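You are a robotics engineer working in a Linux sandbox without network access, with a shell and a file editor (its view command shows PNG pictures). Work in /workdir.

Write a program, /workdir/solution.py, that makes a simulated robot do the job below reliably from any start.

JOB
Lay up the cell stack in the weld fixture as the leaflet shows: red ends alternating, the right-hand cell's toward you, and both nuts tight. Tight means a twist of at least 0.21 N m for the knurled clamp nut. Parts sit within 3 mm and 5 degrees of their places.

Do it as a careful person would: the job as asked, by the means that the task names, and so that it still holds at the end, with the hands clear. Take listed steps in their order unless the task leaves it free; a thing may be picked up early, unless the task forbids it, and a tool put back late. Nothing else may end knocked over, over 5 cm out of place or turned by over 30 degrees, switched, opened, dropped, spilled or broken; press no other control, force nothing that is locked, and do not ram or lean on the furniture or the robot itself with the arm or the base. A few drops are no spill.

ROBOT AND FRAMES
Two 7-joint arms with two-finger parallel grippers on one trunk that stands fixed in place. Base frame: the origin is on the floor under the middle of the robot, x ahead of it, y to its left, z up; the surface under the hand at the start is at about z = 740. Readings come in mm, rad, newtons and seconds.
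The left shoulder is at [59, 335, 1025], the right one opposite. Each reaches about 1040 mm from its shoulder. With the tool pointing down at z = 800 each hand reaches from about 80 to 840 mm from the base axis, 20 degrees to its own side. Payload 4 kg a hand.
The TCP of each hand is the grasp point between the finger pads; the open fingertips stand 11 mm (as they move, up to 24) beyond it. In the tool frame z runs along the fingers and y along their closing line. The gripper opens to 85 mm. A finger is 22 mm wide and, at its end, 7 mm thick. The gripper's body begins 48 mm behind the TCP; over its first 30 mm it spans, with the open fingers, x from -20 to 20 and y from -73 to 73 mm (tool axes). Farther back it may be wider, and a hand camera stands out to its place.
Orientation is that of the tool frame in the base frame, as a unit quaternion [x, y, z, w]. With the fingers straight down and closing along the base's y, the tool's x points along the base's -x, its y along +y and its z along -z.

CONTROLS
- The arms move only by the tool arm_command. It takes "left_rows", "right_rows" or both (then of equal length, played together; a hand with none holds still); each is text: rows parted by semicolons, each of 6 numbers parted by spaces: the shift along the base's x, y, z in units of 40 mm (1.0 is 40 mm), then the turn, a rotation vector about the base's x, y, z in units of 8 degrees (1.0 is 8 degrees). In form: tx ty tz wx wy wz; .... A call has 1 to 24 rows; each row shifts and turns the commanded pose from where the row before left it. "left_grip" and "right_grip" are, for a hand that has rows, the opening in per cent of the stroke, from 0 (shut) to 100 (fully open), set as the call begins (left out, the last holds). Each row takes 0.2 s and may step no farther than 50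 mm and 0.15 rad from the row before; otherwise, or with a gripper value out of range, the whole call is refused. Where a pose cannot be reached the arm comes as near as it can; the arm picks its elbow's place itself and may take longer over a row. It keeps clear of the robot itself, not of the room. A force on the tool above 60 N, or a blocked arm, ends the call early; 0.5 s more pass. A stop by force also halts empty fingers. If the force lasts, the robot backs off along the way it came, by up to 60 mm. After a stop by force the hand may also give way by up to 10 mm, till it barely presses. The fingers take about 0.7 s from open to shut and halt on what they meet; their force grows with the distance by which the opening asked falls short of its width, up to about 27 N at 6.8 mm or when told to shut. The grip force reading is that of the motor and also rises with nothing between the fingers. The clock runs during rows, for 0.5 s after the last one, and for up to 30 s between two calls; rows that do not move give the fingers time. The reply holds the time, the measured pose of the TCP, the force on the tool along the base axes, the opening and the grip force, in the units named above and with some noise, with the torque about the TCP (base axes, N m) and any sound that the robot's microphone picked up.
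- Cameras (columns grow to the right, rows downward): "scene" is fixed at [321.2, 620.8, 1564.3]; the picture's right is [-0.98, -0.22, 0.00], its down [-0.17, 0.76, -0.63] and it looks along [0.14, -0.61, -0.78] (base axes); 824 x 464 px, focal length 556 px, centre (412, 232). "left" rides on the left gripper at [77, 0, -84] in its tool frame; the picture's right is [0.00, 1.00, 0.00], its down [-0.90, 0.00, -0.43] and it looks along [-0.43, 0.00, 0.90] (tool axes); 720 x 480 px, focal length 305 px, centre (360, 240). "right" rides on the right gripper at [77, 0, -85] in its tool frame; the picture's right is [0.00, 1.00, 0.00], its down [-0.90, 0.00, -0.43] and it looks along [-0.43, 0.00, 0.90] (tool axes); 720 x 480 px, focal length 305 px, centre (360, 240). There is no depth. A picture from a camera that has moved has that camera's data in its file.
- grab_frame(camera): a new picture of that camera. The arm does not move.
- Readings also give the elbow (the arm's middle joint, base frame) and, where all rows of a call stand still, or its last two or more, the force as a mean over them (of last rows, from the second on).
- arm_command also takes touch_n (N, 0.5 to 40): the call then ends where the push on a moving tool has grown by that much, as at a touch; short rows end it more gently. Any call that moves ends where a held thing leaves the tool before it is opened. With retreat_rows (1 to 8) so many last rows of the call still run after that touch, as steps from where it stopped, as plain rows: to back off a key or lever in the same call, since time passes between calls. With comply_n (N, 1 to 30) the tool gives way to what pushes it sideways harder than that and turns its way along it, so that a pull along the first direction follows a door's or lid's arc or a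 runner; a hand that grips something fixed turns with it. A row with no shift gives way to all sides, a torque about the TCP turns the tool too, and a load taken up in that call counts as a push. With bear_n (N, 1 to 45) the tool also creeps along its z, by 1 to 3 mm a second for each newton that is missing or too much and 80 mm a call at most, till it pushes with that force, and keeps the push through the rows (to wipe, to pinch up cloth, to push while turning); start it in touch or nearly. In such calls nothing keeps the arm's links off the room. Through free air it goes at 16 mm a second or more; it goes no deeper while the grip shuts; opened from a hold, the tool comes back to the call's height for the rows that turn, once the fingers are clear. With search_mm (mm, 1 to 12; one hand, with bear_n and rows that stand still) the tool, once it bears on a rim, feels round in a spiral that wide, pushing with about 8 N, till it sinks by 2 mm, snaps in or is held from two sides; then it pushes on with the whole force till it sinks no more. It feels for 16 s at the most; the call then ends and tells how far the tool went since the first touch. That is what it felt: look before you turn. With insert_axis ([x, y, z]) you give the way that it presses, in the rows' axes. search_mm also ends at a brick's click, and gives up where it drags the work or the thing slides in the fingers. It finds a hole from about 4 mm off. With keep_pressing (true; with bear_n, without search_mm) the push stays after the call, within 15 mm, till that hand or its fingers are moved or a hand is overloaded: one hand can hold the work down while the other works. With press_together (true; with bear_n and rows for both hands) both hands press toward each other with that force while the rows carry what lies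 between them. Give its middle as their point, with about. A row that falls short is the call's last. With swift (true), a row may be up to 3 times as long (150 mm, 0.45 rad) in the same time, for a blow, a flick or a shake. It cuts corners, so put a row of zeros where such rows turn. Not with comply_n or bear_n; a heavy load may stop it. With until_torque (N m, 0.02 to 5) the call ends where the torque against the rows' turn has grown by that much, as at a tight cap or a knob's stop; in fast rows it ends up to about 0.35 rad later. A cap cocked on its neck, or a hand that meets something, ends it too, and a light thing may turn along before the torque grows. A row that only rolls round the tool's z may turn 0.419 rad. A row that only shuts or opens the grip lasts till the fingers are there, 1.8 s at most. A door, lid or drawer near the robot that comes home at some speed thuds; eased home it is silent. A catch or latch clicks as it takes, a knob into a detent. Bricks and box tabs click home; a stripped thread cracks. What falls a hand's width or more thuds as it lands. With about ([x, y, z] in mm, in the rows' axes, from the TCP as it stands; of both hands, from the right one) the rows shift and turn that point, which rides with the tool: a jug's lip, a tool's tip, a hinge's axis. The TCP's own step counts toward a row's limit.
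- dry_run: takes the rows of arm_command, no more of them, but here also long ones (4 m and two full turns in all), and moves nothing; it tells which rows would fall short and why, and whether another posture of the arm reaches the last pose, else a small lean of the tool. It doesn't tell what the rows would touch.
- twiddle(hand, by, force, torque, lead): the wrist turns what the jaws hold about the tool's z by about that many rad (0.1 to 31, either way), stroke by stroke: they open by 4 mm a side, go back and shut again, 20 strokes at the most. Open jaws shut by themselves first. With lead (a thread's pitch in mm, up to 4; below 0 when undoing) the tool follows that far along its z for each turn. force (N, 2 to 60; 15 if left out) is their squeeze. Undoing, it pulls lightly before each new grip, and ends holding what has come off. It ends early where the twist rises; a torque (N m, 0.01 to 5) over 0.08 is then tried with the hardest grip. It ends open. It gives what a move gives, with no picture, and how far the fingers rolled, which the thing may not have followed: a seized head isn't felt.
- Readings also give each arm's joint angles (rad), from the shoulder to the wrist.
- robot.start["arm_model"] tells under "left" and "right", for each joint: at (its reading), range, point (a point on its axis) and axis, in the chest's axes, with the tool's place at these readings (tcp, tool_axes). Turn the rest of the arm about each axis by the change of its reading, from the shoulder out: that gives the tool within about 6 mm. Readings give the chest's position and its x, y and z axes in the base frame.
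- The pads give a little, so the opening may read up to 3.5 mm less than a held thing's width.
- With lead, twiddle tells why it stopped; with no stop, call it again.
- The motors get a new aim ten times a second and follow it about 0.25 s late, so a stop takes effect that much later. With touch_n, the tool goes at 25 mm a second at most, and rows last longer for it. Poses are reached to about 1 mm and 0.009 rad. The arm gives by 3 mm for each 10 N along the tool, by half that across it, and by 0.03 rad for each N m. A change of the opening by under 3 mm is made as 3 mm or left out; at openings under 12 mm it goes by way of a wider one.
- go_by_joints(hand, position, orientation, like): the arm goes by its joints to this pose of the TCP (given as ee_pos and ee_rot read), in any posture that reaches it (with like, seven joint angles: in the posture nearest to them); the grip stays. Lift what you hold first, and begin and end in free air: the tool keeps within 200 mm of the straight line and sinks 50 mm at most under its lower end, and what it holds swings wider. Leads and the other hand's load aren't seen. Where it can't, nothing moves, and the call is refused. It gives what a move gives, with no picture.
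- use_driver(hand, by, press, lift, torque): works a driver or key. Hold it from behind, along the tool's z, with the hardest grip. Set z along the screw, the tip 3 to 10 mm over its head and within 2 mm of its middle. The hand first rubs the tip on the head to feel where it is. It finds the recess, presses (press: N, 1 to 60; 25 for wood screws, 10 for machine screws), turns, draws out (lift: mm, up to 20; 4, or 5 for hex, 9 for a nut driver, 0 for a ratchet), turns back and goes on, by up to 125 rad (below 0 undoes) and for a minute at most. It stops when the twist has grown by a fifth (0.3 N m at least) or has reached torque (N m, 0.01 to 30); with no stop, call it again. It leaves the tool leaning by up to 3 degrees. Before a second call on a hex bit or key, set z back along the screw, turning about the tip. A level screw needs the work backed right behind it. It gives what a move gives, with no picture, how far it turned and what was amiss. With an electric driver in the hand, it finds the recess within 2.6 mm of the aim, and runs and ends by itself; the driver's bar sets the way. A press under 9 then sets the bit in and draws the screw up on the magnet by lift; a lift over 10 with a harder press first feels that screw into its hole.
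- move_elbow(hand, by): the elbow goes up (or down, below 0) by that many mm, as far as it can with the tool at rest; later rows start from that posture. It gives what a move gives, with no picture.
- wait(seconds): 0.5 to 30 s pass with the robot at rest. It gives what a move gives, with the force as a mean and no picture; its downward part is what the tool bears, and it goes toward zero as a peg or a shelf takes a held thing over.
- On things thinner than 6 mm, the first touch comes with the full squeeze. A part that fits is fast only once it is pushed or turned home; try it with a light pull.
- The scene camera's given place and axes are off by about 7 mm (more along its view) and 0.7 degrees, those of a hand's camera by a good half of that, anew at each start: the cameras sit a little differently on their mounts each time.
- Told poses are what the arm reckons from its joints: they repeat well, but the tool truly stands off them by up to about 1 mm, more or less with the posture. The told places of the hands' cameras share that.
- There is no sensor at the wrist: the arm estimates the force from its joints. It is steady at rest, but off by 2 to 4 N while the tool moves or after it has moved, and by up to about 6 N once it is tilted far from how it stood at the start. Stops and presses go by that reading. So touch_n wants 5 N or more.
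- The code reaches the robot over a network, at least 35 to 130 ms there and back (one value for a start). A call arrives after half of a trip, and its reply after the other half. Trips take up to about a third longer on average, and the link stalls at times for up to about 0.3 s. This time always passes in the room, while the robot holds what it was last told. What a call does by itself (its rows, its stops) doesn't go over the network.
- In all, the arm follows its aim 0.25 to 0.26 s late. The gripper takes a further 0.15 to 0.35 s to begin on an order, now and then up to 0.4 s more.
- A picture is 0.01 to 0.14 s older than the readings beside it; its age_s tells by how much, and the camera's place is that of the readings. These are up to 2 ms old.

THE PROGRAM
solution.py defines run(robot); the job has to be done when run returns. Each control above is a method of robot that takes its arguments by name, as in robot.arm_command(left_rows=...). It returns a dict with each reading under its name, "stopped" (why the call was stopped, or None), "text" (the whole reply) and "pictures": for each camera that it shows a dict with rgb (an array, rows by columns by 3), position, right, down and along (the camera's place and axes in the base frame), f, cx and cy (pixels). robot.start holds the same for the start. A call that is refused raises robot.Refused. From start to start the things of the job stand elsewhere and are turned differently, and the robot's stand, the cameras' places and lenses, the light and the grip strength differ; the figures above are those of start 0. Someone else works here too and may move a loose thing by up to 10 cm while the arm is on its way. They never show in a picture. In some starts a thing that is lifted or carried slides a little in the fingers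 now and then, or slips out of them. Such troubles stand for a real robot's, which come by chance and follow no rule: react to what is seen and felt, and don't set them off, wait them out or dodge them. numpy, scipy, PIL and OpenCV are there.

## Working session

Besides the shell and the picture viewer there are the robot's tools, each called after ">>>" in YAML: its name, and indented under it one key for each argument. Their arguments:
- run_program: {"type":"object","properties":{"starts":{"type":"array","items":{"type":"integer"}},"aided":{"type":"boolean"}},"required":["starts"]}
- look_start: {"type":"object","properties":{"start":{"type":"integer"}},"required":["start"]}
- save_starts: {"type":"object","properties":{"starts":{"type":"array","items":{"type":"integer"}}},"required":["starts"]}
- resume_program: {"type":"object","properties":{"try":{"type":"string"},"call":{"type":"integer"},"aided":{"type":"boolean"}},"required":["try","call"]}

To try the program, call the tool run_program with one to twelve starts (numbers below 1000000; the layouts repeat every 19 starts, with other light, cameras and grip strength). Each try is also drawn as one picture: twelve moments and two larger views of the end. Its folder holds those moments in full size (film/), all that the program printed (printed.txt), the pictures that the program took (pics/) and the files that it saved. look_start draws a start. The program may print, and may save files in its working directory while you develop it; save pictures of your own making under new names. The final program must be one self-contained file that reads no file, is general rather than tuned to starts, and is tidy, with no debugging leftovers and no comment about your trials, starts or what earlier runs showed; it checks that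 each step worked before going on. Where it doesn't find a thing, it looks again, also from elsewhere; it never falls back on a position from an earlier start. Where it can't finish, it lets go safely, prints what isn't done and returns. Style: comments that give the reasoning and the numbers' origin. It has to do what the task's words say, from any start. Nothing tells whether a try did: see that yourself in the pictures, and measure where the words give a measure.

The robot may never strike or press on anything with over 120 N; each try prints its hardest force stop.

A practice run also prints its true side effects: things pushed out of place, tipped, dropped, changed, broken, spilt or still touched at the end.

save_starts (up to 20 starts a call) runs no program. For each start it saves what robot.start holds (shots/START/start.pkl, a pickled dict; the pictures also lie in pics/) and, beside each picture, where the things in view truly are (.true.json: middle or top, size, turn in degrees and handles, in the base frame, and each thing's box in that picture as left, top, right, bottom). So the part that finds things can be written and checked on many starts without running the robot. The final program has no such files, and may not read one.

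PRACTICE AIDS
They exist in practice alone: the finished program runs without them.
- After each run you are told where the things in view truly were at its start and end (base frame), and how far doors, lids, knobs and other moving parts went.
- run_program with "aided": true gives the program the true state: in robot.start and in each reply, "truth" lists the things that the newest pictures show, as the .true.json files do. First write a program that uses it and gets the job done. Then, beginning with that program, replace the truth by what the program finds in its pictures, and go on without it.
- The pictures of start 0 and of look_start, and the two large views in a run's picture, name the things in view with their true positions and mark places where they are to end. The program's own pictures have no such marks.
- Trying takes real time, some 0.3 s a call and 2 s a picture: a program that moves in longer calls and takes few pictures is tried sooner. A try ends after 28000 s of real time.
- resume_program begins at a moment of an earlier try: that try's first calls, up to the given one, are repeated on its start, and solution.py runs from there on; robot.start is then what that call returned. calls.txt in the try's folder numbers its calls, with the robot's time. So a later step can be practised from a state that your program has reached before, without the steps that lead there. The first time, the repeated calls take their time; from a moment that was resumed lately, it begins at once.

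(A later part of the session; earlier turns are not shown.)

```bash
cd /workdir/dev; cat p60_bench.py p70_plan.py
```

```text
# ---------------------------------------------------------------- what is where

def settle(views, kind, T, spread, reach, others=(), about=None):
    """Fits a thing's pose to the edges that lie within so many mm of it in some pictures. spread
    tells how far it may shift and turn in the frame `about` (its top, unless given). Gives the
    pose and, for each picture, the share of its visible edges that are met."""
    about = T @ pose((0, 0, kind.height)) if about is None else about
    rest = inv(about) @ T
    pixels = max(3.0, reach * views[-1].f / norm(about[:3, 3] - views[-1].camera[:3, 3]))
    reaches = np.geomspace(pixels, 2, 2 + int(math.log2(pixels / 1.5)))
    x, met = fit(lambda x: [(view, kind, about @ nudge(x) @ rest, others) for view in views], spread, reaches)
    return about @ nudge(x) @ rest, np.array([m.sum() / (len(m) + 5) for m in met])


def calibrate(views, T):
    """From pictures of the fixture at about T, taken from three sides with the fingers open:
    the errors of camera and fingers, the fixture's pose, and how well the edges are met."""
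    pads, unmasked = make_open_pads(), copy.copy(views[0])
    unmasked.open = np.ones_like(unmasked.open)

    def scene(x, with_pads):
        for view in (*views, unmasked):
            view.correct(np.r_[x[:9], 0, 0, 0])
        return ([(view, FIXTURE, T @ nudge(x[9:]), ()) for view in views]
                + [(unmasked, pads, unmasked.tool, ())] * with_pads)

    # The fingers are so near that they only come within reach of the fit in its second part.
    spread = (4, 4, 6, 0.5, 0.5, 0.5, 0.7, 0.7, 0.7, 6, 6, 1, 0.1, 0.1, 3)
    x, _ = fit(lambda x: scene(x, False), spread, (14, 8, 4))
    x, met = fit(lambda x: scene(x, True), spread, (6, 3, 2), x)
    return x[:9], T @ nudge(x[9:]), min(m.sum() / (len(m) + 5) for m in met)


def loose_spread(kind):
    """Tall things may lean in or on a rack; low ones lie flat."""
    if kind.height > 50:
        return 5, 5, 4, 2.5, 1.5, 5
    return 4, 4, 1.5, 0.3, 0.3, 15 if kind.period else 1e-3


def best_fit(views, kind, starts, others):
    """The best of the fits of a loose thing from some starting poses, and its score."""
    fits = [settle(views, kind, T, loose_spread(kind), 6, others) for T in starts]
    return max(((T, met.mean()) for T, met in fits), key=lambda one: one[1])


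def edge_match(view, kind, T, others=()):
    """The share of a thing's edges that are met, with a short edge counting like a long one."""
    edges = Edges(view, kind, T, 2, others)
    return edges.met(view, T) @ edges.weights / (edges.weights.sum() + 1)


def held_pose(view, kind, T, frame):
    """The pose of a thing between the fingers, which was at T unless it has slid. The pads leave
    it free to shift and to pitch in the x-z plane of `frame`, and a round thing to turn."""
    turn = 3 if kind in LUGS else 0.3
    about = T @ frame
    kept = settle([view], kind, T, (0.7, 0.3, 0.7, 0.2, 0.4, turn), 1.2, (), about)[0]
    fits = [(edge_match(view, kind, kept) + 0.08, kept)]
    for z, pitch in itertools.product((0, -7), (0, -7, 7, -14, 14)):
        start = about @ pose((0, 0, z), pitch=pitch)
        slid = settle([view], kind, start @ inv(frame), (3, 0.3, 3, 0.2, 4, turn), 5, (), start)[0]
        change = inv(about) @ slid @ frame
        fits.append((edge_match(view, kind, slid) - norm(change[:3, 3]) / 200 - norm(turn_of(change)) / 300, slid))
    log('  held', ['%.2f' % s for s, _ in fits], show(inv(about) @ max(fits[1:], key=lambda one: one[0])[1] @ frame))  # dbg
    return max(fits, key=lambda one: one[0])[1]


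def sightings(view, kind, others):
    """Things of a kind in one picture, as (score, pose). True ones score 0.55 to 0.8 where they
    are seen well, look-alikes up to 0.4."""
    # Between two turns that are tried, the farthest patch moves by about 6 mm.
    radius = max(np.abs(points[:, :2]).max() for _, points in kind.patches)
    yaws = np.linspace(0, kind.period, max(1, math.ceil(kind.period * radius / 340)), endpoint=False)
    foot = BENCH_Z + {SEPARATOR: 6, PLATE: 6, CELL: 3}.get(kind, 0)     # the racks' floors are 6 mm up
    found = []
    for _, T in guesses(view, kind, foot, yaws, kind.count + 2):
        # A lug's foot is nearly square, so colours can't tell its turn.
        turns = (0, 45, 90, 135) if kind in (RED_LUG, BLACK_LUG) else (0,)
        T, edges = best_fit([view], kind, [T @ pose(yaw=turn) for turn in turns], others)
        found.append((edges * colour_at(view, kind, T), T))
    return found


class Thing:
    def __init__(self, kind, T, loose=True):
        self.kind, self.pose, self.loose = kind, T, loose
        self.snags = []         # turns of the hand at which the fingers failed to get round it

    @property
    def top(self):
        return carry(self.pose, (0, 0, self.kind.height))


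class Bench:
    """All that is known to stand on the bench, and where its mat has been seen bare."""

    GRID = np.stack(np.meshgrid(np.arange(150, 1050, 4.0), np.arange(-700, 700, 4.0), [BENCH_Z], indexing='ij'), -1)

    def __init__(self):
        self.things = []
        self.lost = {}          # for each kind, where one was last missed
        self.bare = np.zeros(self.GRID.shape[:2], bool)

    def of(self, kind):
        return [thing for thing in self.things if thing.kind is kind]

    def loose(self, kind):
        return [thing for thing in self.of(kind) if thing.loose]

    def forget(self, thing):
        self.things.remove(thing)
        self.lost[thing.kind] = np.r_[thing.top[:2], BENCH_Z]

    def others(self, but=None):
        return [(thing.kind, thing.pose) for thing in self.things if thing is not but]

    def bare_share(self, points):
        """How many of these points lie over mat that has been seen."""
        index = np.round((points[..., :2] - self.GRID[0, 0, 0, :2]) / 4).astype(int)
        index = np.clip(index, 0, np.array(self.bare.shape) - 1)
        return self.bare[index[..., 0], index[..., 1]].mean(-1)

    def add_leaflet(self, fixture):
        """The leaflet stands where its foot best fills the gap in the mat behind the fixture."""
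        def points(xs, ys):
            return np.array(list(itertools.product(xs, ys, [0])), float)

        places = carry(fixture, points(range(120, 340, 4), range(-150, 150, 8)))
        inside = points((6, 40), range(-205, 206, 10))
        outside = np.r_[points([-4], range(-205, 206, 10)), points(range(5, 60, 5), (-222, 222))]
        fits = []
        for yaw in np.arange(-20, 20.1, 1.5):
            shares = [self.bare_share(places[:, None] + carry(pose(yaw=yaw), some)) for some in (outside, inside)]
            score = shares[0] - shares[1]
            fits.append((score.max(), yaw, score.argmax()))
        _, yaw, best = max(fits)
        self.things.append(Thing(LEAFLET, pose(places[best], yaw), loose=False))

    def judges(self, view, thing):
        """Whether a picture would have to show a thing well, if it is still there."""
        points = carry(thing.pose, np.concatenate([points for _, points in thing.kind.patches]))
        shown = view.shows(points, 5)
        for shape, T in self.others(thing):
            shown &= ~shape.hides(carry(inv(T), view.camera[:3, 3]), carry(inv(T), points), 1.0)
        return shown.mean() > 0.9 and view.looks_down_on(thing.top, 40)

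    def refit(self, views, thing):
        """A tall thing's foot is easily taken for an edge of its rack, so upright is tried too."""
        upright = pose(thing.top - thing.kind.height * Z, yaw_of(thing.pose))
        starts = [thing.pose, upright] if tilt_of(thing.pose) > 1 else [thing.pose]
        return best_fit(views, thing.kind, starts, self.others(thing))

    def check(self, view, thing, sure=True):
        """Measures a thing that is within a few mm of where it was, or else forgets it."""
        T, edges = self.refit([view], thing)
        if edges * colour_at(view, thing.kind, T, alone=True) < 0.3:
            log('  FORGET', thing.kind.name, show(thing.pose), edges, colour_at(view, thing.kind, T, True))  # dbg
            self.forget(thing)
        elif sure or norm(thing.top - carry(T, (0, 0, thing.kind.height))) > 3:
            thing.pose = T

    def seated(self, views, thing, seat, proud):
        """Measures a thing that should be at its seat, but may stand up to so many mm proud of it.
        The job allows 3 mm and 5 degrees; a nut has to be down to within its last turn."""
        kind = thing.kind
        spread = (2, 1.5, 3, 1, 1.5, 3 if kind.period else 1e-3) if kind is not NUT else (0.5, 0.5, 3, 0.3, 0.3, 1e-3)
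        fits = [settle(views, kind, shifted(seat, z * Z), spread, 3, self.others(thing))
                for z in np.arange(0, min(proud, 30) + 1, 4)]
        T, edges = max(fits, key=lambda one: one[1].mean())
        miss = inv(seat) @ T
        score = edges.mean() * max(colour_at(view, kind, T, alone=True) for view in views)
        log('  seated', edges, round(score, 2), show(miss), np.array([f[1].mean() for f in fits]))  # dbg
        thing.pose = T
        if score < 0.25:
            self.forget(thing)
            return False
        return norm(miss[:2, 3]) < 2.5 and norm(turn_of(miss)) < 4.5 and miss[2, 3] < (1.2 if kind is NUT else 2.5)

    def take_in(self, views):
        """Brings the record up to date from new pictures."""
        for view in views:
            points = self.GRID[:, :, 0]
            self.bare |= ((view.read(view.colour('bench') * view.open, view.project(points)) > 0.5)
                          & view.looks_down_on(points, 55))
            for thing in [thing for thing in self.things if thing.loose and self.judges(view, thing)]:
                self.check(view, thing, sure=False)
        known = len(self.things)
        for kind in PARTS:
            if len(self.of(kind)) < kind.count:
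                found = [one for view in views for one in sightings(view, kind, self.others())]
                for score, T in sorted(found, key=lambda one: -one[0]):
                    if score > 0.48 and len(self.of(kind)) < kind.count and self.has_room(kind, T):
                        self.things.append(Thing(kind, T))
        # One picture leaves depth and lean rather open; several from different sides don't.
        for thing in self.things[known:]:
            some = [view for view in views if view.shows(thing.top) and view.looks_down_on(thing.top, 55)]
            thing.pose = self.refit(some or views, thing)[0]
            log('  new', thing.kind.name, show(thing.pose))  # dbg

    def has_room(self, kind, T):
        """A new thing can't be inside a known one, nor be a second sighting of it."""
        top = carry(T, (0, 0, kind.height))
        return (all(norm(thing.top - top) > 20 for thing in self.things)
                and gap(solids([(kind, T)]), solids(self.others())) > -5)


# ---------------------------------------------------------------- the leaflet's steps

class Place:
    """Where a thing belongs. entry: how far it slides down its guides; thread: how far it is
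    screwed down after that."""

    def __init__(self, name, kind, at, entry, yaw=0, thread=0.0):
        self.name, self.kind, self.pose, self.entry, self.thread = name, kind, pose(at, yaw), entry, thread
        self.thing, self.troubles = None, 0

    def seats(self, T):
        """All the poses in which the thing sits right, with the fixture at T."""
        return [T @ self.pose @ pose(yaw=turn) for turn in range(0, 360, self.kind.period or 90)]


CARRIER_Z, TERMINAL_Z, NUT_Z = FLOOR + 91, FLOOR + 94.8, FLOOR + 99.5


def make_steps():
    """The leaflet's steps 2 to 6. The robot stands on the fixture's -x side, so the right-hand
    cell is the one at -y, and its red end is toward the robot at a turn of 180 degrees."""
    sides = (('left', 1), ('right', -1))
    sheets = [Place('middle separator', SEPARATOR, (0, 0, FLOOR), COMB_TOP - FLOOR)]
    sheets += [Place(side + ' separator', SEPARATOR, (0, a * PITCH, FLOOR), COMB_TOP - FLOOR) for side, a in sides]
    sheets += [Place(side + ' plate', PLATE, (0, a * PLATE_Y, FLOOR), COMB_TOP - FLOOR) for side, a in sides]
    # The cells that have to be turned round go first, while the separators can still give way.
    cells = [Place('cell %d from the right' % (n + 1), CELL, (0, (n - 1.5) * PITCH, FLOOR), PLATE.height, 180 * (1 - n % 2))
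             for n in (2, 0, 1, 3)]
    carrier = [Place('carrier', CARRIER, (0, 0, CARRIER_Z), STUD_TOP - CARRIER_Z)]
    nuts = [Place(side + ' nut', NUT, (0, a * STUD_Y, NUT_Z), 3, thread=STUD_TOP - 3 - NUT_Z) for side, a in sides]
    bars = [Place('far %s bridge' % side, BRIDGE, (TERMINAL_X, a * PITCH, TERMINAL_Z), 5) for side, a in sides]
    bars += [Place('near bridge', BRIDGE, (-TERMINAL_X, 0, TERMINAL_Z), 5),
             Place('black lug', BLACK_LUG, (-TERMINAL_X, 1.5 * PITCH, TERMINAL_Z), 5),
             Place('red lug', RED_LUG, (-TERMINAL_X, -1.5 * PITCH, TERMINAL_Z), 5)]
    return sheets + cells + carrier + nuts + bars


# ---------------------------------------------------------------- ways to hold and move a thing

class Grasp:
    """A way to hold a thing: the fingers close along the y of a frame that is turned by yaw, and
    reach down to the height `low` on it. lean tips the wrist toward the camera's side. With a
    twist, they come at it turned by so much, and turn it their way as they shut."""

    def __init__(self, kind, yaw, width, low, lean, twist, cost):
        self.kind, self.yaw, self.width, self.low, self.lean, self.cost = kind, yaw, width, low, lean, cost
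        self.twist = pose(yaw=twist)
        self.frame = pose((0, 0, (low + kind.height) / 2), yaw)
        sine, cosine = abs(math.sin(math.radians(lean))), math.cos(math.radians(lean))
        beyond = ((kind.height - low) / 2 - 11 * sine) / cosine     # the fingers are 22 mm wide
        self.pose = self.frame @ pose(pitch=-lean) @ DOWN @ pose((0, 0, beyond - fingertip(width)))


def make_grasps(kind, sides, lows, best_lean, twists=(0,)):
    return [Grasp(kind, yaw, width, low, lean, twist,
                  abs(lean - best_lean) / 12 + (lean / 25) ** 4 + lows.index(low) + abs(twist) / 8)
            for yaw, width in sides for low in lows for lean in range(-48, 49, 6) for twist in twists]


ROUND = range(0, 360, 30)
GRASPS = {SEPARATOR: make_grasps(SEPARATOR, ((0, 3), (180, 3)), (58,), 18),
          PLATE: make_grasps(PLATE, ((0, 8), (180, 8)), (64, 72), 18),
          CELL: make_grasps(CELL, ((0, 26), (180, 26)), (77,), 12),
          CARRIER: make_grasps(CARRIER, ((90, 22), (270, 22)), (11,), 0),
          NUT: make_grasps(NUT, [(yaw, 30) for yaw in ROUND], (4,), 0),
          BRIDGE: make_grasps(BRIDGE, ((0, 16), (180, 16), (90, 24), (270, 24)), (7.5,), 0, (0, -22, 22)),
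          RED_LUG: make_grasps(RED_LUG, [(yaw, 15.5) for yaw in ROUND], (7.5,), 0),
          BLACK_LUG: make_grasps(BLACK_LUG, [(yaw, 15.5) for yaw in ROUND], (7.5,), 0)}


def opening(width, play):
    """Openings under 12 mm are reached by way of a wider one, so none is used."""
    return max(14.0, width + play)


PICK_PLAY, PUT_PLAY = 14.0, 8.0


def strain(hand, T, kind):
    """A cost for coming near the end of the arm's reach or of its last joint's range."""
    slack = hand.slack(T, kind.mass)
    turn = hand.turn_left(T) if slack >= 0 else -90
    if turn < -10:
        return math.inf
    return max(0, 2 - slack / 20) + max(0, 2 - turn / 8) + abs(hand.numbers(T)[5]) / 600


def clearance(T, width, play, obstacles):
    """The room that the gripper has at a pose, both shut on a thing and opened from it."""
    return gap(solids([(make_gripper(w), T) for w in (width, opening(width, play))]), obstacles, 10.0)


def crowding(room):
    return math.inf if room < 1.0 else max(0, 8 - room) / 3


def pick_pose(hand, grasp, T):
    """A far thing may be taken a little askew; the fingers square it up as they shut."""
    return hand.in_reach(T @ grasp.twist @ grasp.pose, carry(T, grasp.frame[:3, 3]), grasp.kind.mass, 8)


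def pick_costs(hands, kind, T, obstacles, snags=()):
    """What it costs to take up a thing at T, for each hand and grasp that can."""
    costs = {}
    for hand, grasp in itertools.product(hands, GRASPS[kind]):
        if hand.slack(T @ grasp.pose, kind.mass) > -45:
            tool = pick_pose(hand, grasp, T)
            cost = strain(hand, tool, kind) + norm(turn_of(inv(tool) @ T @ grasp.twist @ grasp.pose))
            cost += sum(5 for yaw in snags if abs(wrap(yaw_of(tool) - yaw, 180)) < 35)
            if cost < math.inf:
                cost += crowding(clearance(tool, grasp.width, PICK_PLAY, obstacles))
            if cost < math.inf:
                costs[hand, grasp] = cost + grasp.cost
    return costs


def put_costs(holds, T, entry, obstacles, short=0.0):
    """The same for setting a thing down at T, or letting it go so many mm short of that."""
    costs = {}
    for hand, grasp in holds:
        tool = T @ grasp.pose
        cost = strain(hand, shifted(tool, (entry + 15) * Z), grasp.kind)
        if cost < math.inf:
            cost += crowding(clearance(shifted(tool, short * Z), grasp.width, PUT_PLAY, obstacles))
        if cost < math.inf:
            costs[hand, grasp] = cost
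    return costs


def place_costs(holds, place, fixture, obstacles):
    """The least cost of filling a place, and the thing's pose there, for each hand and grasp."""
    if place.kind is NUT:       # it is spun down about the tool's axis, and the wrist needs room to turn
        holds = [(hand, grasp) for hand, grasp in holds if grasp.lean == 0]
    best = {}
    for T in place.seats(shifted(fixture, place.thread * Z)):
        for (hand, grasp), cost in put_costs(holds, T, place.entry, obstacles, 20 * (place.kind is CELL)).items():
            if place.kind is NUT:
                cost += (170 - hand.turn_left(T @ grasp.pose)) / 40
            if cost < best.get((hand, grasp), (math.inf,))[0]:
                best[hand, grasp] = cost, T
    return best


class Move:
    """A hand takes a thing from its origin to a goal: its place, or else a free spot."""

    def __init__(self, cost, hand, grasp, thing, goal, place=None):
        self.cost, self.hand, self.grasp, self.thing = cost, hand, grasp, thing
        self.origin, self.goal, self.place = thing.pose, goal, place


AWKWARD = 7.0       # an easy move costs 0 to 3


def direct_moves(hands, bench, fixture, thing, place):
    """The ways to take a thing to its place in one go."""
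    obstacles = solids(bench.others(thing))
    picks = pick_costs(hands, thing.kind, thing.pose, obstacles, thing.snags)
    return [Move(picks[hold] + cost, *hold, thing, T, place)
            for hold, (cost, T) in place_costs(picks, place, fixture, obstacles).items()]


def free_spots(bench, thing, fixture):
    """Poses on bare mat with room round them, those nearest to the fixture's front first."""
    low, high = (corner for corner in bounds(solids([(thing.kind, np.eye(4))])))
    low, high = low.min(0) - 12, high.max(0) + 12
    foot = np.array(list(itertools.product(np.arange(low[0], high[0] + 4, 5), np.arange(low[1], high[1] + 4, 5), [0])))
    places = carry(fixture, list(itertools.product(range(-300, 61, 20), range(-400, 501, 20), [0])))
    places = places[np.argsort(np.linalg.norm(places - carry(fixture, (-190, 0, 0)), axis=1))]
    yaws = range(0, thing.kind.period or 90, 90)
    bare = np.array([bench.bare_share(places[:, None] + carry(pose(yaw=yaw), foot)) == 1 for yaw in yaws])
    obstacles = solids(bench.others(thing))
    for i, j in zip(*np.nonzero(bare.T)):
        T = pose(places[i], yaws[j])
        if gap(solids([(thing.kind, T)]), obstacles) > 20:
            yield T


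def staging_moves(hands, bench, fixture, thing, place):
    """The ways to take a thing to a free spot from which it can go to its place."""
    if thing.kind in SHEETS:        # they don't stand by themselves
        return []
    obstacles = solids(bench.others(thing))
    picks = pick_costs(hands, thing.kind, thing.pose, obstacles, thing.snags)
    finals = place_costs(list(itertools.product(hands, GRASPS[thing.kind])), place, fixture, obstacles)
    moves, spots = [], 0
    for T in free_spots(bench, thing, fixture) if picks and finals else ():
        puts = put_costs(picks, T, 0, obstacles)
        again = pick_costs(hands, thing.kind, T, obstacles) if puts else {}
        rest = min((again[hold] + finals[hold][0] for hold in again if hold in finals), default=None)
        if rest is not None:
            moves += [Move(picks[hold] + cost + rest, *hold, thing, T) for hold, cost in puts.items()]
            spots += 1
            if spots == 12:
                break
    return moves


def hemmed_in(hands, bench, fixture, places):
    """The low things that will be much harder to get at once the stack stands beside them."""
    stack = [(place.kind, place.seats(fixture)[0]) for place in places if place.kind in (PLATE, CELL, CARRIER)]
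    for thing in [thing for kind in (NUT, *BUSBARS) for thing in bench.loose(kind)]:
        now = bench.others(thing)
        later = stack + [(kind, T) for kind, T in now if kind not in (*SHEETS, CELL, CARRIER)]
        costs = [min(pick_costs(hands, thing.kind, thing.pose, solids(some)).values(), default=99) for some in (now, later)]
        log("  hemmed?", thing.kind.name, costs) if costs[1] > 4 else 0  # dbg
        if costs[1] > costs[0] + 2.5:
            yield thing
```

```bash
cd /workdir/dev; cat p80_job.py p90_dbg.py
```

```text
# ---------------------------------------------------------------- the job

class Job:
    def __init__(self, robot):
        self.robot = robot
        self.hands = [Hand(robot, 'right'), Hand(robot, 'left')]
        self.bench = Bench()
        self.places = make_steps()
        self.fixture = None
        self.busy = None        # the hand that is out over the bench
        self.move = None        # the move that it is making

    # ------------------------------------------------------------ looking round

    def park(self, hand):
        hand.travel(stance([330, 400 * hand.sign, 1050, 0, 0, 50 * hand.sign]), OPEN)

    def use(self, hand):
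        """Only one hand is over the bench at a time."""
        for other in self.hands:
            if other is not hand and self.busy in (other, None):
                self.park(other)
        self.busy = hand

    def look(self, hand, target, height, yaw, lean=0.0):
        """A picture of a point. It is of use even if the arm doesn't quite get there."""
        self.use(hand)
        with contextlib.suppress(Trouble):
            hand.travel(hand.overlooking(target, height, yaw, lean), OPEN)
        return hand.picture()

    def spot_fixture(self, views):
        """The fixture's rough pose from these pictures, or else from new ones of the bench."""
        stations = [(hand, np.array([x, 150 * hand.sign, BENCH_Z])) for x in (550, 400, 700) for hand in self.hands]
        while True:
            found = [one for view in views for one in guesses(view, FIXTURE, BENCH_Z, np.arange(-28, 29, 4), 1)]
            log('spot', [(round(s, 2), show(T)) for s, T in found])  # dbg
            if found:
                return max(found, key=lambda one: one[0])[1]
            if not stations:
                raise Trouble('the weld fixture is not to be seen')
            views = [self.look(*stations.pop(0), 380, 0)]

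    def calibrate(self, hand, T):
        """Measures a hand's camera against the fixture, seen from three sides. A right fit
        meets about 0.7 of the edges."""
        for turn in (0, 15, 30):
            views = [self.look(hand, carry(T, (0, 0, 30)), 260, hand.sign * (yaw + turn), lean)
                     for yaw, lean in ((5, 15), (90, 0), (180, -20))]
            errors, T, quality = calibrate(views, self.spot_fixture(views[::-1][:1 + turn]))
            log('calibrated', hand.side, errors, quality, show(T))  # dbg
            if quality > 0.5:
                break
        else:
            raise Trouble('the weld fixture could not be measured')
        if self.fixture is None:
            self.fixture = Thing(FIXTURE, pose((*T[:2, 3], BENCH_Z), yaw_of(T)), loose=False)
            self.bench.things.append(self.fixture)
        hand.errors = np.r_[errors, self.fixture.pose[:3, 3] - T[:3, 3]]
        for view in views:
            view.correct(hand.errors)
        return views

    def sweep(self, hand, turn=0):
        """Pictures of a hand's half of the bench: behind the fixture, the rack, and the front."""
        s, middle = hand.sign, self.fixture.pose[:3, 3]
        back, front = ((200, 420), (420, 170)) if s > 0 else ((0, -260), (-290, -60))
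        stations = [((120, y, 0), 320, 180 - turn, -22) for y in back] + [((40, 270 * s, 50), 290, 5 + turn, 0)]
        stations += [((-150, y, 0), 320, 5 + turn, -8) for y in front]
        return [self.look(hand, middle + at, height, s * yaw, lean) for at, height, yaw, lean in stations]

    def survey(self):
        T = self.spot_fixture([View(self.robot.start['pictures'][hand.side], OPEN, hand.errors) for hand in self.hands])
        views = []
        for hand in self.hands:
            views += self.calibrate(hand, T) + self.sweep(hand)
            T = self.fixture.pose
        self.bench.take_in(views)
        self.bench.add_leaflet(T)
        for hand in self.hands:
            hand.far_x = T[0, 3] + 120

    def search(self, kind):
        """Looks for a missing thing: from three sides where one was lost, then all over the bench."""
        near = self.bench.lost.get(kind, self.fixture.pose[:3, 3])
        hands = sorted(self.hands, key=lambda hand: norm(hand.shoulder - near))
        looks = itertools.chain(([self.look(hands[0], near, 280, hands[0].sign * yaw)] for yaw in (5, 95, 185)),
                                (self.sweep(hand, turn) for turn in (0, 70) for hand in hands))
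        for views in looks:
            self.bench.take_in(views)
            if len(self.bench.of(kind)) == kind.count:
                return

    # ------------------------------------------------------------ taking up

    def inspect(self, move):
        """Looks at a thing from close above. Gives the picture, if all there is as was planned for."""
        hand, thing = move.hand, move.thing
        before, known = thing.pose, list(self.bench.things)
        yaw = hand.numbers(pick_pose(hand, move.grasp, before))[5]
        # From a little to one side, a tall thing shows its face, and with that its lean.
        aside = pose(yaw=yaw)[:3, 1] * (55 if thing.kind.height > 50 else 0)
        aside *= np.sign(aside @ (hand.shoulder - thing.top))
        view = self.look(hand, thing.top + aside, 200, yaw, min(max(move.grasp.lean, -12), 12))
        self.bench.check(view, thing)
        self.bench.take_in([view])
        change = inv(before) @ thing.pose
        log('  inspect', self.bench.things == known, show(change))  # dbg
        return view if self.bench.things == known and norm(change[:3, 3]) < 5 and norm(turn_of(change)) < 5 else None

    def pick(self, move, view):
        hand, grasp, thing = move.hand, move.grasp, move.thing
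        kind = thing.kind
        over = (kind.height - grasp.low + 8) * Z
        hand.travel(shifted(pick_pose(hand, grasp, thing.pose), over), opening(grasp.width, PICK_PLAY))
        close = hand.picture()
        T, (_, edges) = settle([view, close], kind, thing.pose, loose_spread(kind), 2.5, self.bench.others(thing))
        log('  hover', round(edges, 2), round(colour_at(close, kind, T, True), 2), show(inv(thing.pose) @ T), show(T))  # dbg
        if edges * colour_at(close, kind, T, alone=True) < 0.25:
            raise Trouble('the %s is no longer where it was' % kind.name)
        thing.pose = move.origin = T
        tool = pick_pose(hand, grasp, T)
        hand.move(shifted(tool, over - 3 * Z))
        if hand.feel(tool) and hand.tool[2, 3] > tool[2, 3] + 2.5:
            thing.snags.append(yaw_of(tool))
            raise Trouble('the fingers met something beside the %s' % kind.name)
        hand.grip(0)
        log('  gripped', hand.width, hand.reply[hand.side + '_finger_force'], hand.force, show(inv(tool) @ hand.tool))  # dbg
        # The reading may be up to 3.5 mm under a held thing's width.
        if not max(grasp.width - 4, 0.5) < hand.width < grasp.width + 2.5:
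            thing.snags.append(yaw_of(tool))
            hand.grip(opening(grasp.width, PICK_PLAY))
            raise Trouble('the fingers did not shut on the %s as they should' % kind.name)
        # The pads square the thing up, so only its place and its pitch between them are left open.
        T = inv(T @ grasp.twist @ grasp.frame) @ hand.tool
        hand.hold = grasp.frame @ pose((T[0, 3], 0, T[2, 3]), pitch=math.degrees(math.atan2(-T[0, 2], -T[2, 2]))) @ DOWN
        hand.load, hand.held_width, thing.loose = thing, hand.width, False
        hand.move(shifted(hand.aim, 30 * Z), 10.0)

    # ------------------------------------------------------------ setting down

    def gauge(self, move, view):
        """Measures how the thing sits in the fingers."""
        hand, thing = move.hand, move.thing
        T = held_pose(view, thing.kind, thing.pose, move.grasp.frame)
        log('  in hand', show(inv(thing.pose @ move.grasp.frame) @ T @ move.grasp.frame), 'w', hand.width)  # dbg
        thing.pose, hand.hold = T, inv(T) @ view.tool

    def sight(self, move):
        """Takes a picture, and from it measures both the thing and its goal, so that the
        camera's and the arm's errors drop out. The busbars go by the carrier's windows."""
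        view = move.hand.picture()
        # Close over the comb, a sheet's foot can't be told from the slot behind it.
        if move.thing.kind not in SHEETS:
            self.gauge(move, view)
        anchor = self.bench.of(CARRIER)[0] if move.thing.kind in BUSBARS else self.fixture
        T, (edges,) = settle([view], anchor.kind, anchor.pose, (1, 1, 1, 0.1, 0.1, 0.2), 2, self.bench.others(anchor),
                             pose(carry(anchor.pose, (0, 0, 60 * (anchor.kind is FIXTURE)))))
        seen = T @ inv(self.fixture.pose @ pose((0, 0, CARRIER_Z * (anchor.kind is CARRIER)))) @ move.goal
        log('  anchor', round(edges, 2), show(inv(move.goal) @ seen), 'miss', show(inv(seen) @ move.thing.pose))  # dbg
        return seen

    def let_go(self, move, T):
        """Opens the fingers from a thing that is to rest at T, and draws them up off it."""
        hand, thing = move.hand, move.thing
        thing.pose, hand.load = T, None
        hand.grip(opening(move.grasp.width, PUT_PLAY))
        hand.move(shifted(hand.aim, (thing.kind.height - move.grasp.low + 10) * Z), 8.0)

    def set_down(self, move, T):
        """Stands a thing on the mat, or back in its rack, and lets go when that bears it."""
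        hand = move.hand
        hand.travel(shifted(T @ hand.hold, 45 * Z))
        self.gauge(move, hand.picture())
        hand.move(shifted(T @ hand.hold, 35 * Z))
        hand.feel(shifted(T @ hand.hold, -4 * Z))
        log('  set down', show(inv(T) @ hand.tool @ inv(hand.hold)), hand.force)  # dbg
        self.let_go(move, T)
        move.thing.loose = True

    def line_up(self, move, offset):
        """Brings the thing to just over its guides, and gives its goal as seen from there."""
        hand, entry = move.hand, move.place.entry
        # A sheet first stops where the camera sees its foot against the fixture's plain floor.
        first = (move.goal @ move.grasp.frame)[:3, :3] @ ((35, 0, 30) if move.thing.kind in SHEETS else (0, 0, 20))
        hand.travel(shifted(move.goal @ hand.hold, first + entry * Z))
        self.gauge(move, hand.picture())
        seen = shifted(move.goal, offset)
        # Small moves end up to 1 mm off, so it closes in till one ends well.
        for height in (12, 8, 5, 3):
            hand.move(shifted(seen @ hand.hold, (entry + height) * Z))
            seen = shifted(self.sight(move), offset)
            miss = inv(seen) @ move.thing.pose
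            if height < 12 and norm(miss[:2, 3]) < 0.5 and tilt_of(miss) < 0.5:
                break
        return seen

    def insert(self, move):
        """Feeds a thing into its place by feel. If it catches, it is lifted, measured again and
        tried a little to one side."""
        hand, place, kind = move.hand, move.place, move.thing.kind
        obstacles = solids(self.bench.others(move.thing))
        for dx, dy in ((0, 0), (0, 0), (0, 0.8), (0, -0.8), (1, 0), (-1, 0)):
            seen = self.line_up(move, (dx, dy, 0))
            # Beside a neighbour the fingers can't follow a cell to the floor; it slides the last bit.
            short = next((z for z in range(25) if clearance(shifted(move.goal @ hand.hold, z * Z), move.grasp.width,
                                                            PUT_PLAY, obstacles) > 1), 25) * (kind is CELL)
            hand.feel(shifted(seen @ hand.hold, (short or -3) * Z), 8.0)
            left = (inv(seen) @ hand.tool @ inv(hand.hold))[2, 3]
            log('  fed', bool(hand.reply['stopped']), 'short', short, show(inv(seen) @ hand.tool @ inv(hand.hold)), hand.force)  # dbg
            if left < short + min(place.entry / 2, 6):
                break
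            log('  CAUGHT'); hand.picture()  # dbg
            hand.move(shifted(hand.aim, (place.entry + 20 - left) * Z), 8.0)
        else:
            raise Trouble('the %s did not go in' % place.name)
        place.thing = move.thing
        if kind is NUT:
            self.tighten(move)
        self.let_go(move, shifted(move.goal, -place.thread * Z))

    def twiddle(self, hand, by, torque):
        """Turns a nut down, and tells whether the twist rose. The stud is M8, so 1.25 mm a turn."""
        hand.note(self.robot.twiddle(hand=hand.side, by=by, force=20, torque=torque, lead=1.25))
        hand.aim = hand.tool
        log('  twiddle', torque, hand.reply.get('fingers rolled'), hand.reply['stopped'], hand.numbers(hand.aim))  # dbg
        return bool(hand.reply['stopped'])

    def tighten(self, move):
        """Spins a nut down till it stops twice running at 0.3 N m. As the wrist's reading of a twist
        can be 0.2 N m off, it then gets a last turn up to 0.45 N m or till the pads slip."""
        hand, stops = move.hand, []
        hand.load = None
        tight = shifted(move.goal @ move.grasp.pose, -move.place.thread * Z)
        while len(stops) < 8 and stops[-2:] != [True, True]:
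            stops.append(self.twiddle(hand, 31, 0.3))
            # The open fingers go back onto the stud's axis, 3 mm up for the turns of the next call.
            level = pose(tight[:3, 3] + 3 * Z, yaw_of(hand.aim)) @ DOWN
            hand.follow([hand.aim, level, level])
        self.twiddle(hand, 1.5, 0.45)
        hand.unwind()

    def press(self, move):
        """Pushes a thing that stands proud down into its guides, one finger each side of its middle."""
        hand, thing = move.hand, move.thing
        tools = [thing.pose @ pose((0, 0, thing.kind.height + fingertip(45)), move.grasp.yaw + turn) @ DOWN
                 for turn in (90, -90)]
        tool = min(tools, key=lambda tool: strain(hand, tool, thing.kind))
        hand.travel(shifted(tool, 8 * Z), 45)
        hand.feel(shifted(tool, (move.goal[2, 3] - thing.pose[2, 3] - 4) * Z), 14.0)
        hand.move(shifted(hand.aim, 25 * Z))

    def seated(self, hand, place):
        """Looks whether a thing sits in its place, and measures it."""
        thing = place.thing
        seat = min(place.seats(self.fixture.pose), key=lambda T: norm(turn_of(inv(T) @ thing.pose)))
        yaw = hand.numbers(hand.aim)[5]
        views = [self.look(hand, thing.top + pose(yaw=yaw)[:3, 1] * aside, 170, yaw) for aside in (-45, 45)]
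        return self.bench.seated(views, thing, seat, place.entry + place.thread)

    def confirm(self, move):
        """Checks a thing in its place, and helps it home if it stands proud. If it doesn't get
        there, it counts as loose again."""
        place, thing = move.place, move.thing
        for attempt in range(3):
            if self.seated(move.hand, place):
                return
            over = norm(thing.pose[:2, 3] - move.goal[:2, 3]) < 4
            if thing not in self.bench.things or not over or thing.kind in BUSBARS or attempt == 2:
                break
            if thing.kind is NUT:
                move.hand.travel(thing.pose @ move.grasp.pose, opening(move.grasp.width, PICK_PLAY))
                self.tighten(move)
            else:
                self.press(move)
        place.thing, thing.loose = None, True
        raise Trouble('the %s does not sit right' % place.name)

    # ------------------------------------------------------------ the steps

    def choose(self, moves):
        """The cheapest of the moves that the arm's joints allow."""
        for move in sorted(moves, key=lambda move: move.cost)[:12]:
            hand, take, leave = move.hand, pick_pose(move.hand, move.grasp, move.thing.pose), move.goal @ move.grasp.pose
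            self.use(hand)
            over = shifted(leave, (move.place.entry + 15 if move.place else 15) * Z)
            if hand.allows([hand.aloft(take), take, hand.aloft(take), hand.aloft(leave), over, leave]):
                return move
            log('  not allowed', hand.side, hand.numbers(take), hand.numbers(leave))  # dbg
        return None

    def plan(self, place):
        """The next move toward filling a place."""
        known = self.hands, self.bench, self.fixture.pose
        if place is self.places[0]:
            for thing in hemmed_in(*known, self.places):
                move = self.choose(staging_moves(*known, thing, next(p for p in self.places if p.kind is thing.kind)))
                if move:
                    return move
        if not self.bench.loose(place.kind):
            self.search(place.kind)
        things = self.bench.loose(place.kind)
        if not things:
            raise Trouble('no %s was found standing on the bench' % place.kind.name)
        moves = [move for thing in things for move in direct_moves(*known, thing, place)]
        # A move by way of a free spot takes longer, so it is weighed only where the direct ones are awkward.
        move = self.choose([move for move in moves if move.cost < AWKWARD])
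        move = move or self.choose([move for move in moves if move.cost >= AWKWARD]
                                   + [move for thing in things for move in staging_moves(*known, thing, place)])
        if not move:
            raise Trouble('no %s can be reached' % place.kind.name)
        return move

    def advance(self, place):
        """Makes one move toward filling a place."""
        move = self.move = self.plan(place)
        log(place.name, 'direct' if move.place else 'STAGE ' + move.thing.kind.name, move.hand.side, 'cost %.1f' % move.cost, 'grasp', move.grasp.yaw, move.grasp.lean, move.grasp.low, show(move.thing.pose), '->', show(move.goal))  # dbg
        view = self.inspect(move)
        if view:
            self.pick(move, view)
            if move.place:
                self.insert(move)
                self.confirm(move)
            else:
                self.set_down(move, move.goal)

    def free_hand(self):
        """After a trouble: what is still held goes back where it came from, and what has left the
        fingers will have to be found again."""
        hand = self.busy
        if hand.load and not hand.lost_load():
            with contextlib.suppress(Trouble):
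                self.set_down(self.move, self.move.origin)
        if hand.load and hand.lost_load():
            hand.load.pose = hand.tool @ inv(hand.hold)
            self.bench.forget(hand.load)
            hand.load = None

    def do(self):
        self.survey()
        for place in self.places:
            for _ in range(10):
                if not place.thing:
                    snapshot(self)  # dbg
                    try:
                        self.advance(place)
                    except Trouble as trouble:
                        print('Trouble:', trouble)
                        log('TROUBLE', trouble)  # dbg
                        place.troubles += 1
                        self.free_hand()
                        if place.troubles > 2: raise  # dbg
            if not place.thing:
                raise Trouble('the %s is not in its place' % place.name)
        self.park(self.busy)
        print('Done.')


def run(robot):
    robot = Recorder(robot)  # dbg
    try:
        Job(robot).do()
    except Trouble as trouble:
        print('Not done:', trouble)
    finally:  # dbg
        robot.save()  # dbg


import pickle, time  # dbg
np.set_printoptions(precision=2, suppress=True, linewidth=200)
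CALLS = [0, 0.0]
def log(*a): print('[%d %.0fs]' % tuple(CALLS), *a)
def show(T): return '(%.2f %.2f %.2f | %.2f %.2f %.2f)' % (*T[:3, 3], *Rotation.from_matrix(T[:3, :3]).as_euler('ZYX', degrees=True)[::-1])
class Recorder:
    def __init__(self, robot):
        self.robot, self.start, self.tape, self.t0 = robot, robot.start, [], time.time()
        self.tape.append(('start', {}, self.thin(robot.start)))
    def thin(self, r):
        r = dict(r)
        if r.get('pictures'): r['pictures'] = {c: {k: v for k, v in p.items() if k != 'rgb'} for c, p in r['pictures'].items()}
        return r
    def __getattr__(self, name):
        f = getattr(self.robot, name)
        if name == 'Refused': return f
        def call(**kw):
            try: r = f(**kw)
            except self.robot.Refused as e:
                self.tape.append((name, kw, str(e))); log('REFUSED', name, str(e)[:300]); raise
            self.tape.append((name, kw, self.thin(r))); CALLS[0] += 1; CALLS[1] = r.get('t', CALLS[1])
            extra = [l for l in r['text'].splitlines() if 'sound' in l.lower() or 'heard' in l.lower() or 'microph' in l.lower()]
            if extra or (r.get('stopped') and 'touch_n' not in kw): log('   !!', name, r.get('stopped'), extra)
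            return r
        return call
    def save(self):
        if type(self.robot).__name__ != 'Replay': pickle.dump(self.tape, open('tape.pkl', 'wb'))
        log('real time', round(time.time() - self.t0), 'cpu', round(time.process_time()))
def state_of(job):
    things = job.bench.things
    return dict(things=[(t.kind.name, t.pose, t.loose, t.snags) for t in things], bare=np.packbits(job.bench.bare),
                hands=[(h.errors, h.told_error, h.far_x, h.aim) for h in job.hands], busy=job.hands.index(job.busy),
                places=[things.index(p.thing) if p.thing else None for p in job.places], call=CALLS[0])
def snapshot(job):
    if type(job.robot.robot).__name__ != 'Replay' and not job.busy.load:
        SNAPS[CALLS[0]] = state_of(job); pickle.dump(SNAPS, open('snaps.pkl', 'wb'))
SNAPS = {}
def restore(job, s):
    kinds = {k.name: k for k in (*PARTS, FIXTURE, LEAFLET)}
    for name, T, loose, snags in s['things']:
        job.bench.things.append(Thing(kinds[name], T, loose)); job.bench.things[-1].snags = snags
    job.bench.bare = np.unpackbits(s['bare'])[:job.bench.bare.size].reshape(job.bench.bare.shape).astype(bool)
    for h, v in zip(job.hands, s['hands']): h.errors, h.told_error, h.far_x, h.aim = v
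    job.busy, job.fixture = job.hands[s['busy']], job.bench.of(FIXTURE)[0]
    for p, i in zip(job.places, s['places']): p.thing = None if i is None else job.bench.things[i]
    job.survey = lambda: None
```

```bash
cd /workdir/runs; ls; for d in 018*; do echo "== $d"; ls $d | head -20; grep -E "TROUBLE|CAUGHT|FORGET|REFUSED|!!|STAGE|not allowed|Done|Not done|real time" $d/printed.txt | cut -c1-220; done
```

```text
002_start9
003_start0
004_start1
005_start11
006_start15
006_start2
006_start8
006_start9
007_start0
008_start0
009_start0
010_start0
011_start0
012_start0
013_start0
014_start0
015_start0
016_start0
017_start0
018_start1
018_start2
018_start3
018_start4
018_start5
018_start7
== 018_start1
calls.txt
film
film.png
pics
printed.txt
snaps.pkl
solution.py
tape.pkl
[57 126s]   CAUGHT
[366 540s]   CAUGHT
[377 548s]   CAUGHT
[388 557s]   CAUGHT
[401 566s]   CAUGHT
[416 577s]   CAUGHT
[431 588s]   CAUGHT
[433 590s] TROUBLE the left nut did not go in
[468 818s]    !! twiddle the twist at the wrist rose to the torque asked for []
[470 831s]    !! twiddle the twist at the wrist rose to the torque asked for []
[472 844s]    !! twiddle the twist at the wrist rose to the torque asked for []
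[504 884s]   CAUGHT
[519 894s]   CAUGHT
[530 903s]   CAUGHT
[545 913s]   CAUGHT
[558 923s]   CAUGHT
[571 932s]   CAUGHT
[573 934s] TROUBLE the right nut did not go in
[608 1154s]    !! twiddle the twist at the wrist rose to the torque asked for []
[610 1167s]    !! twiddle the twist at the wrist rose to the torque asked for []
[612 1188s]    !! twiddle the twist at the wrist rose to the torque asked for []
[626 1208s] TROUBLE the bridge busbar is no longer where it was
[630 1214s]   FORGET bridge busbar (371.82 256.25 739.62 | 0.26 0.06 41.28) 0.018289236288999883 0.25656431704312277
Done.
[771 1385s] real time 1047 cpu 105
== 018_start2
calls.txt
film
film.png
pics
printed.txt
snaps.pkl
solution.py
tape.pkl
[38 97s] middle separator STAGE bridge busbar right cost 6.8 grasp 270 12 7.5 (786.85 -98.35 739.62 | -0.00 -0.08 55.14) -> (447.74 -66.47 740.00 | 0.00 0.00 0.00)
[47 112s] TROUBLE the fingers did not shut on the bridge busbar as they should
[48 112s] middle separator STAGE bridge busbar right cost 11.7 grasp 270 12 7.5 (787.07 -98.06 739.08 | -0.10 -0.08 55.31) -> (447.74 -66.47 740.00 | 0.00 0.00 0.00)
[58 131s] TROUBLE the fingers did not shut on the bridge busbar as they should
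[59 131s] middle separator STAGE bridge busbar right cost 16.9 grasp 270 12 7.5 (786.59 -97.82 739.72 | -0.14 -0.09 55.21) -> (447.74 -66.47 740.00 | 0.00 0.00 0.00)
[69 151s] TROUBLE the fingers did not shut on the bridge busbar as they should
Not done: the fingers did not shut on the bridge busbar as they should
[69 151s] real time 244 cpu 71
== 018_start3
calls.txt
film
film.png
pics
printed.txt
snaps.pkl
solution.py
tape.pkl
[366 745s]    !! twiddle the twist at the wrist rose to the torque asked for []
[368 774s]    !! twiddle the twist at the wrist rose to the torque asked for []
[380 806s] right nut STAGE clamp nut right cost 1.0 grasp 0 6 4 (468.06 -188.79 740.40 | 0.07 -0.09 -0.00) -> (395.93 -115.29 740.00 | 0.00 0.00 0.00)
[422 1038s]    !! twiddle the twist at the wrist rose to the torque asked for []
[424 1052s]    !! twiddle the twist at the wrist rose to the torque asked for []
[520 1194s] TROUBLE the black pole lug is no longer where it was
[524 1198s]   FORGET black pole lug (508.40 81.88 739.95 | -0.10 -0.04 30.15) 0.011811343732536863 0.255324161676547
Done.
[582 1276s] real time 948 cpu 101
== 018_start4
calls.txt
film
film.png
pics
printed.txt
snaps.pkl
solution.py
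tape.pkl
[170 286s]   CAUGHT
[181 300s]   CAUGHT
[194 315s]   CAUGHT
[205 329s]   CAUGHT
[218 344s]   CAUGHT
[229 357s]   CAUGHT
[231 360s] TROUBLE the right plate did not go in
[261 399s]   CAUGHT
[274 413s]   CAUGHT
[289 428s]   CAUGHT
[300 441s]   CAUGHT
[315 457s]   CAUGHT
[330 472s]   CAUGHT
[332 474s] TROUBLE the right plate did not go in
[360 511s]   CAUGHT
[375 526s]   CAUGHT
[390 541s]   CAUGHT
[405 556s]   CAUGHT
[416 570s]   CAUGHT
[429 584s]   CAUGHT
[431 586s] TROUBLE the right plate did not go in
Not done: the right plate did not go in
[439 601s] real time 598 cpu 69
== 018_start5
calls.txt
film
film.png
pics
printed.txt
snaps.pkl
solution.py
tape.pkl
[181 306s]   not allowed right [576.76  77.12 847.71  -0.15 -12.     0.05] [ 549.46 -148.98  856.57    0.01   12.   -180.06]
[182 306s]   not allowed right [576.75  18.96 847.67   0.3  -12.03  -0.07] [ 549.46 -148.98  856.57    0.01   12.   -180.06]
[224 376s]    !! arm_command stopped in row 6 (right hand): the held thing left the tool; the commanded pose is now the measured one ['heard: thud']
[224 376s] TROUBLE the cell slipped out of the fingers
[369 760s]    !! twiddle the twist at the wrist rose to the torque asked for []
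[371 772s]    !! twiddle the twist at the wrist rose to the torque asked for []
[373 785s]    !! twiddle the twist at the wrist rose to the torque asked for []
[407 1009s]    !! twiddle the twist at the wrist rose to the torque asked for []
[409 1023s]    !! twiddle the twist at the wrist rose to the torque asked for []
Done.
[559 1226s] real time 877 cpu 85
== 018_start7
calls.txt
film
film.png
pics
printed.txt
snaps.pkl
solution.py
tape.pkl
[107 197s]    !! arm_command stopped in row 5 (right hand): the held thing left the tool; the commanded pose is now the measured one []
[107 197s] TROUBLE the separator slipped out of the fingers
[232 379s] cell 1 from the right STAGE cell left cost 0.4 grasp 0 12 77 (682.51 120.52 745.09 | 0.50 -0.05 -0.00) -> (447.36 -83.54 740.00 | 0.00 0.00 90.00)
[318 514s] cell 4 from the right STAGE cell left cost 10.1 grasp 180 12 77 (780.16 347.14 739.35 | -0.10 -0.05 92.73) -> (447.36 -83.54 740.00 | 0.00 0.00 -90.00)
[423 869s]    !! twiddle the twist at the wrist rose to the torque asked for []
[425 894s]    !! twiddle the twist at the wrist rose to the torque asked for []
[436 922s] right nut STAGE clamp nut left cost 0.9 grasp 0 6 4 (521.49 -3.04 739.88 | -0.02 -0.16 0.00) -> (447.34 -63.54 740.00 | 0.00 0.00 0.00)
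[480 1170s]    !! twiddle it turns too hard, or the strokes slip, at about 0.28 N m []
[482 1183s]    !! twiddle the twist at the wrist rose to the torque asked for []
Done.
[633 1411s] real time 988 cpu 99
```

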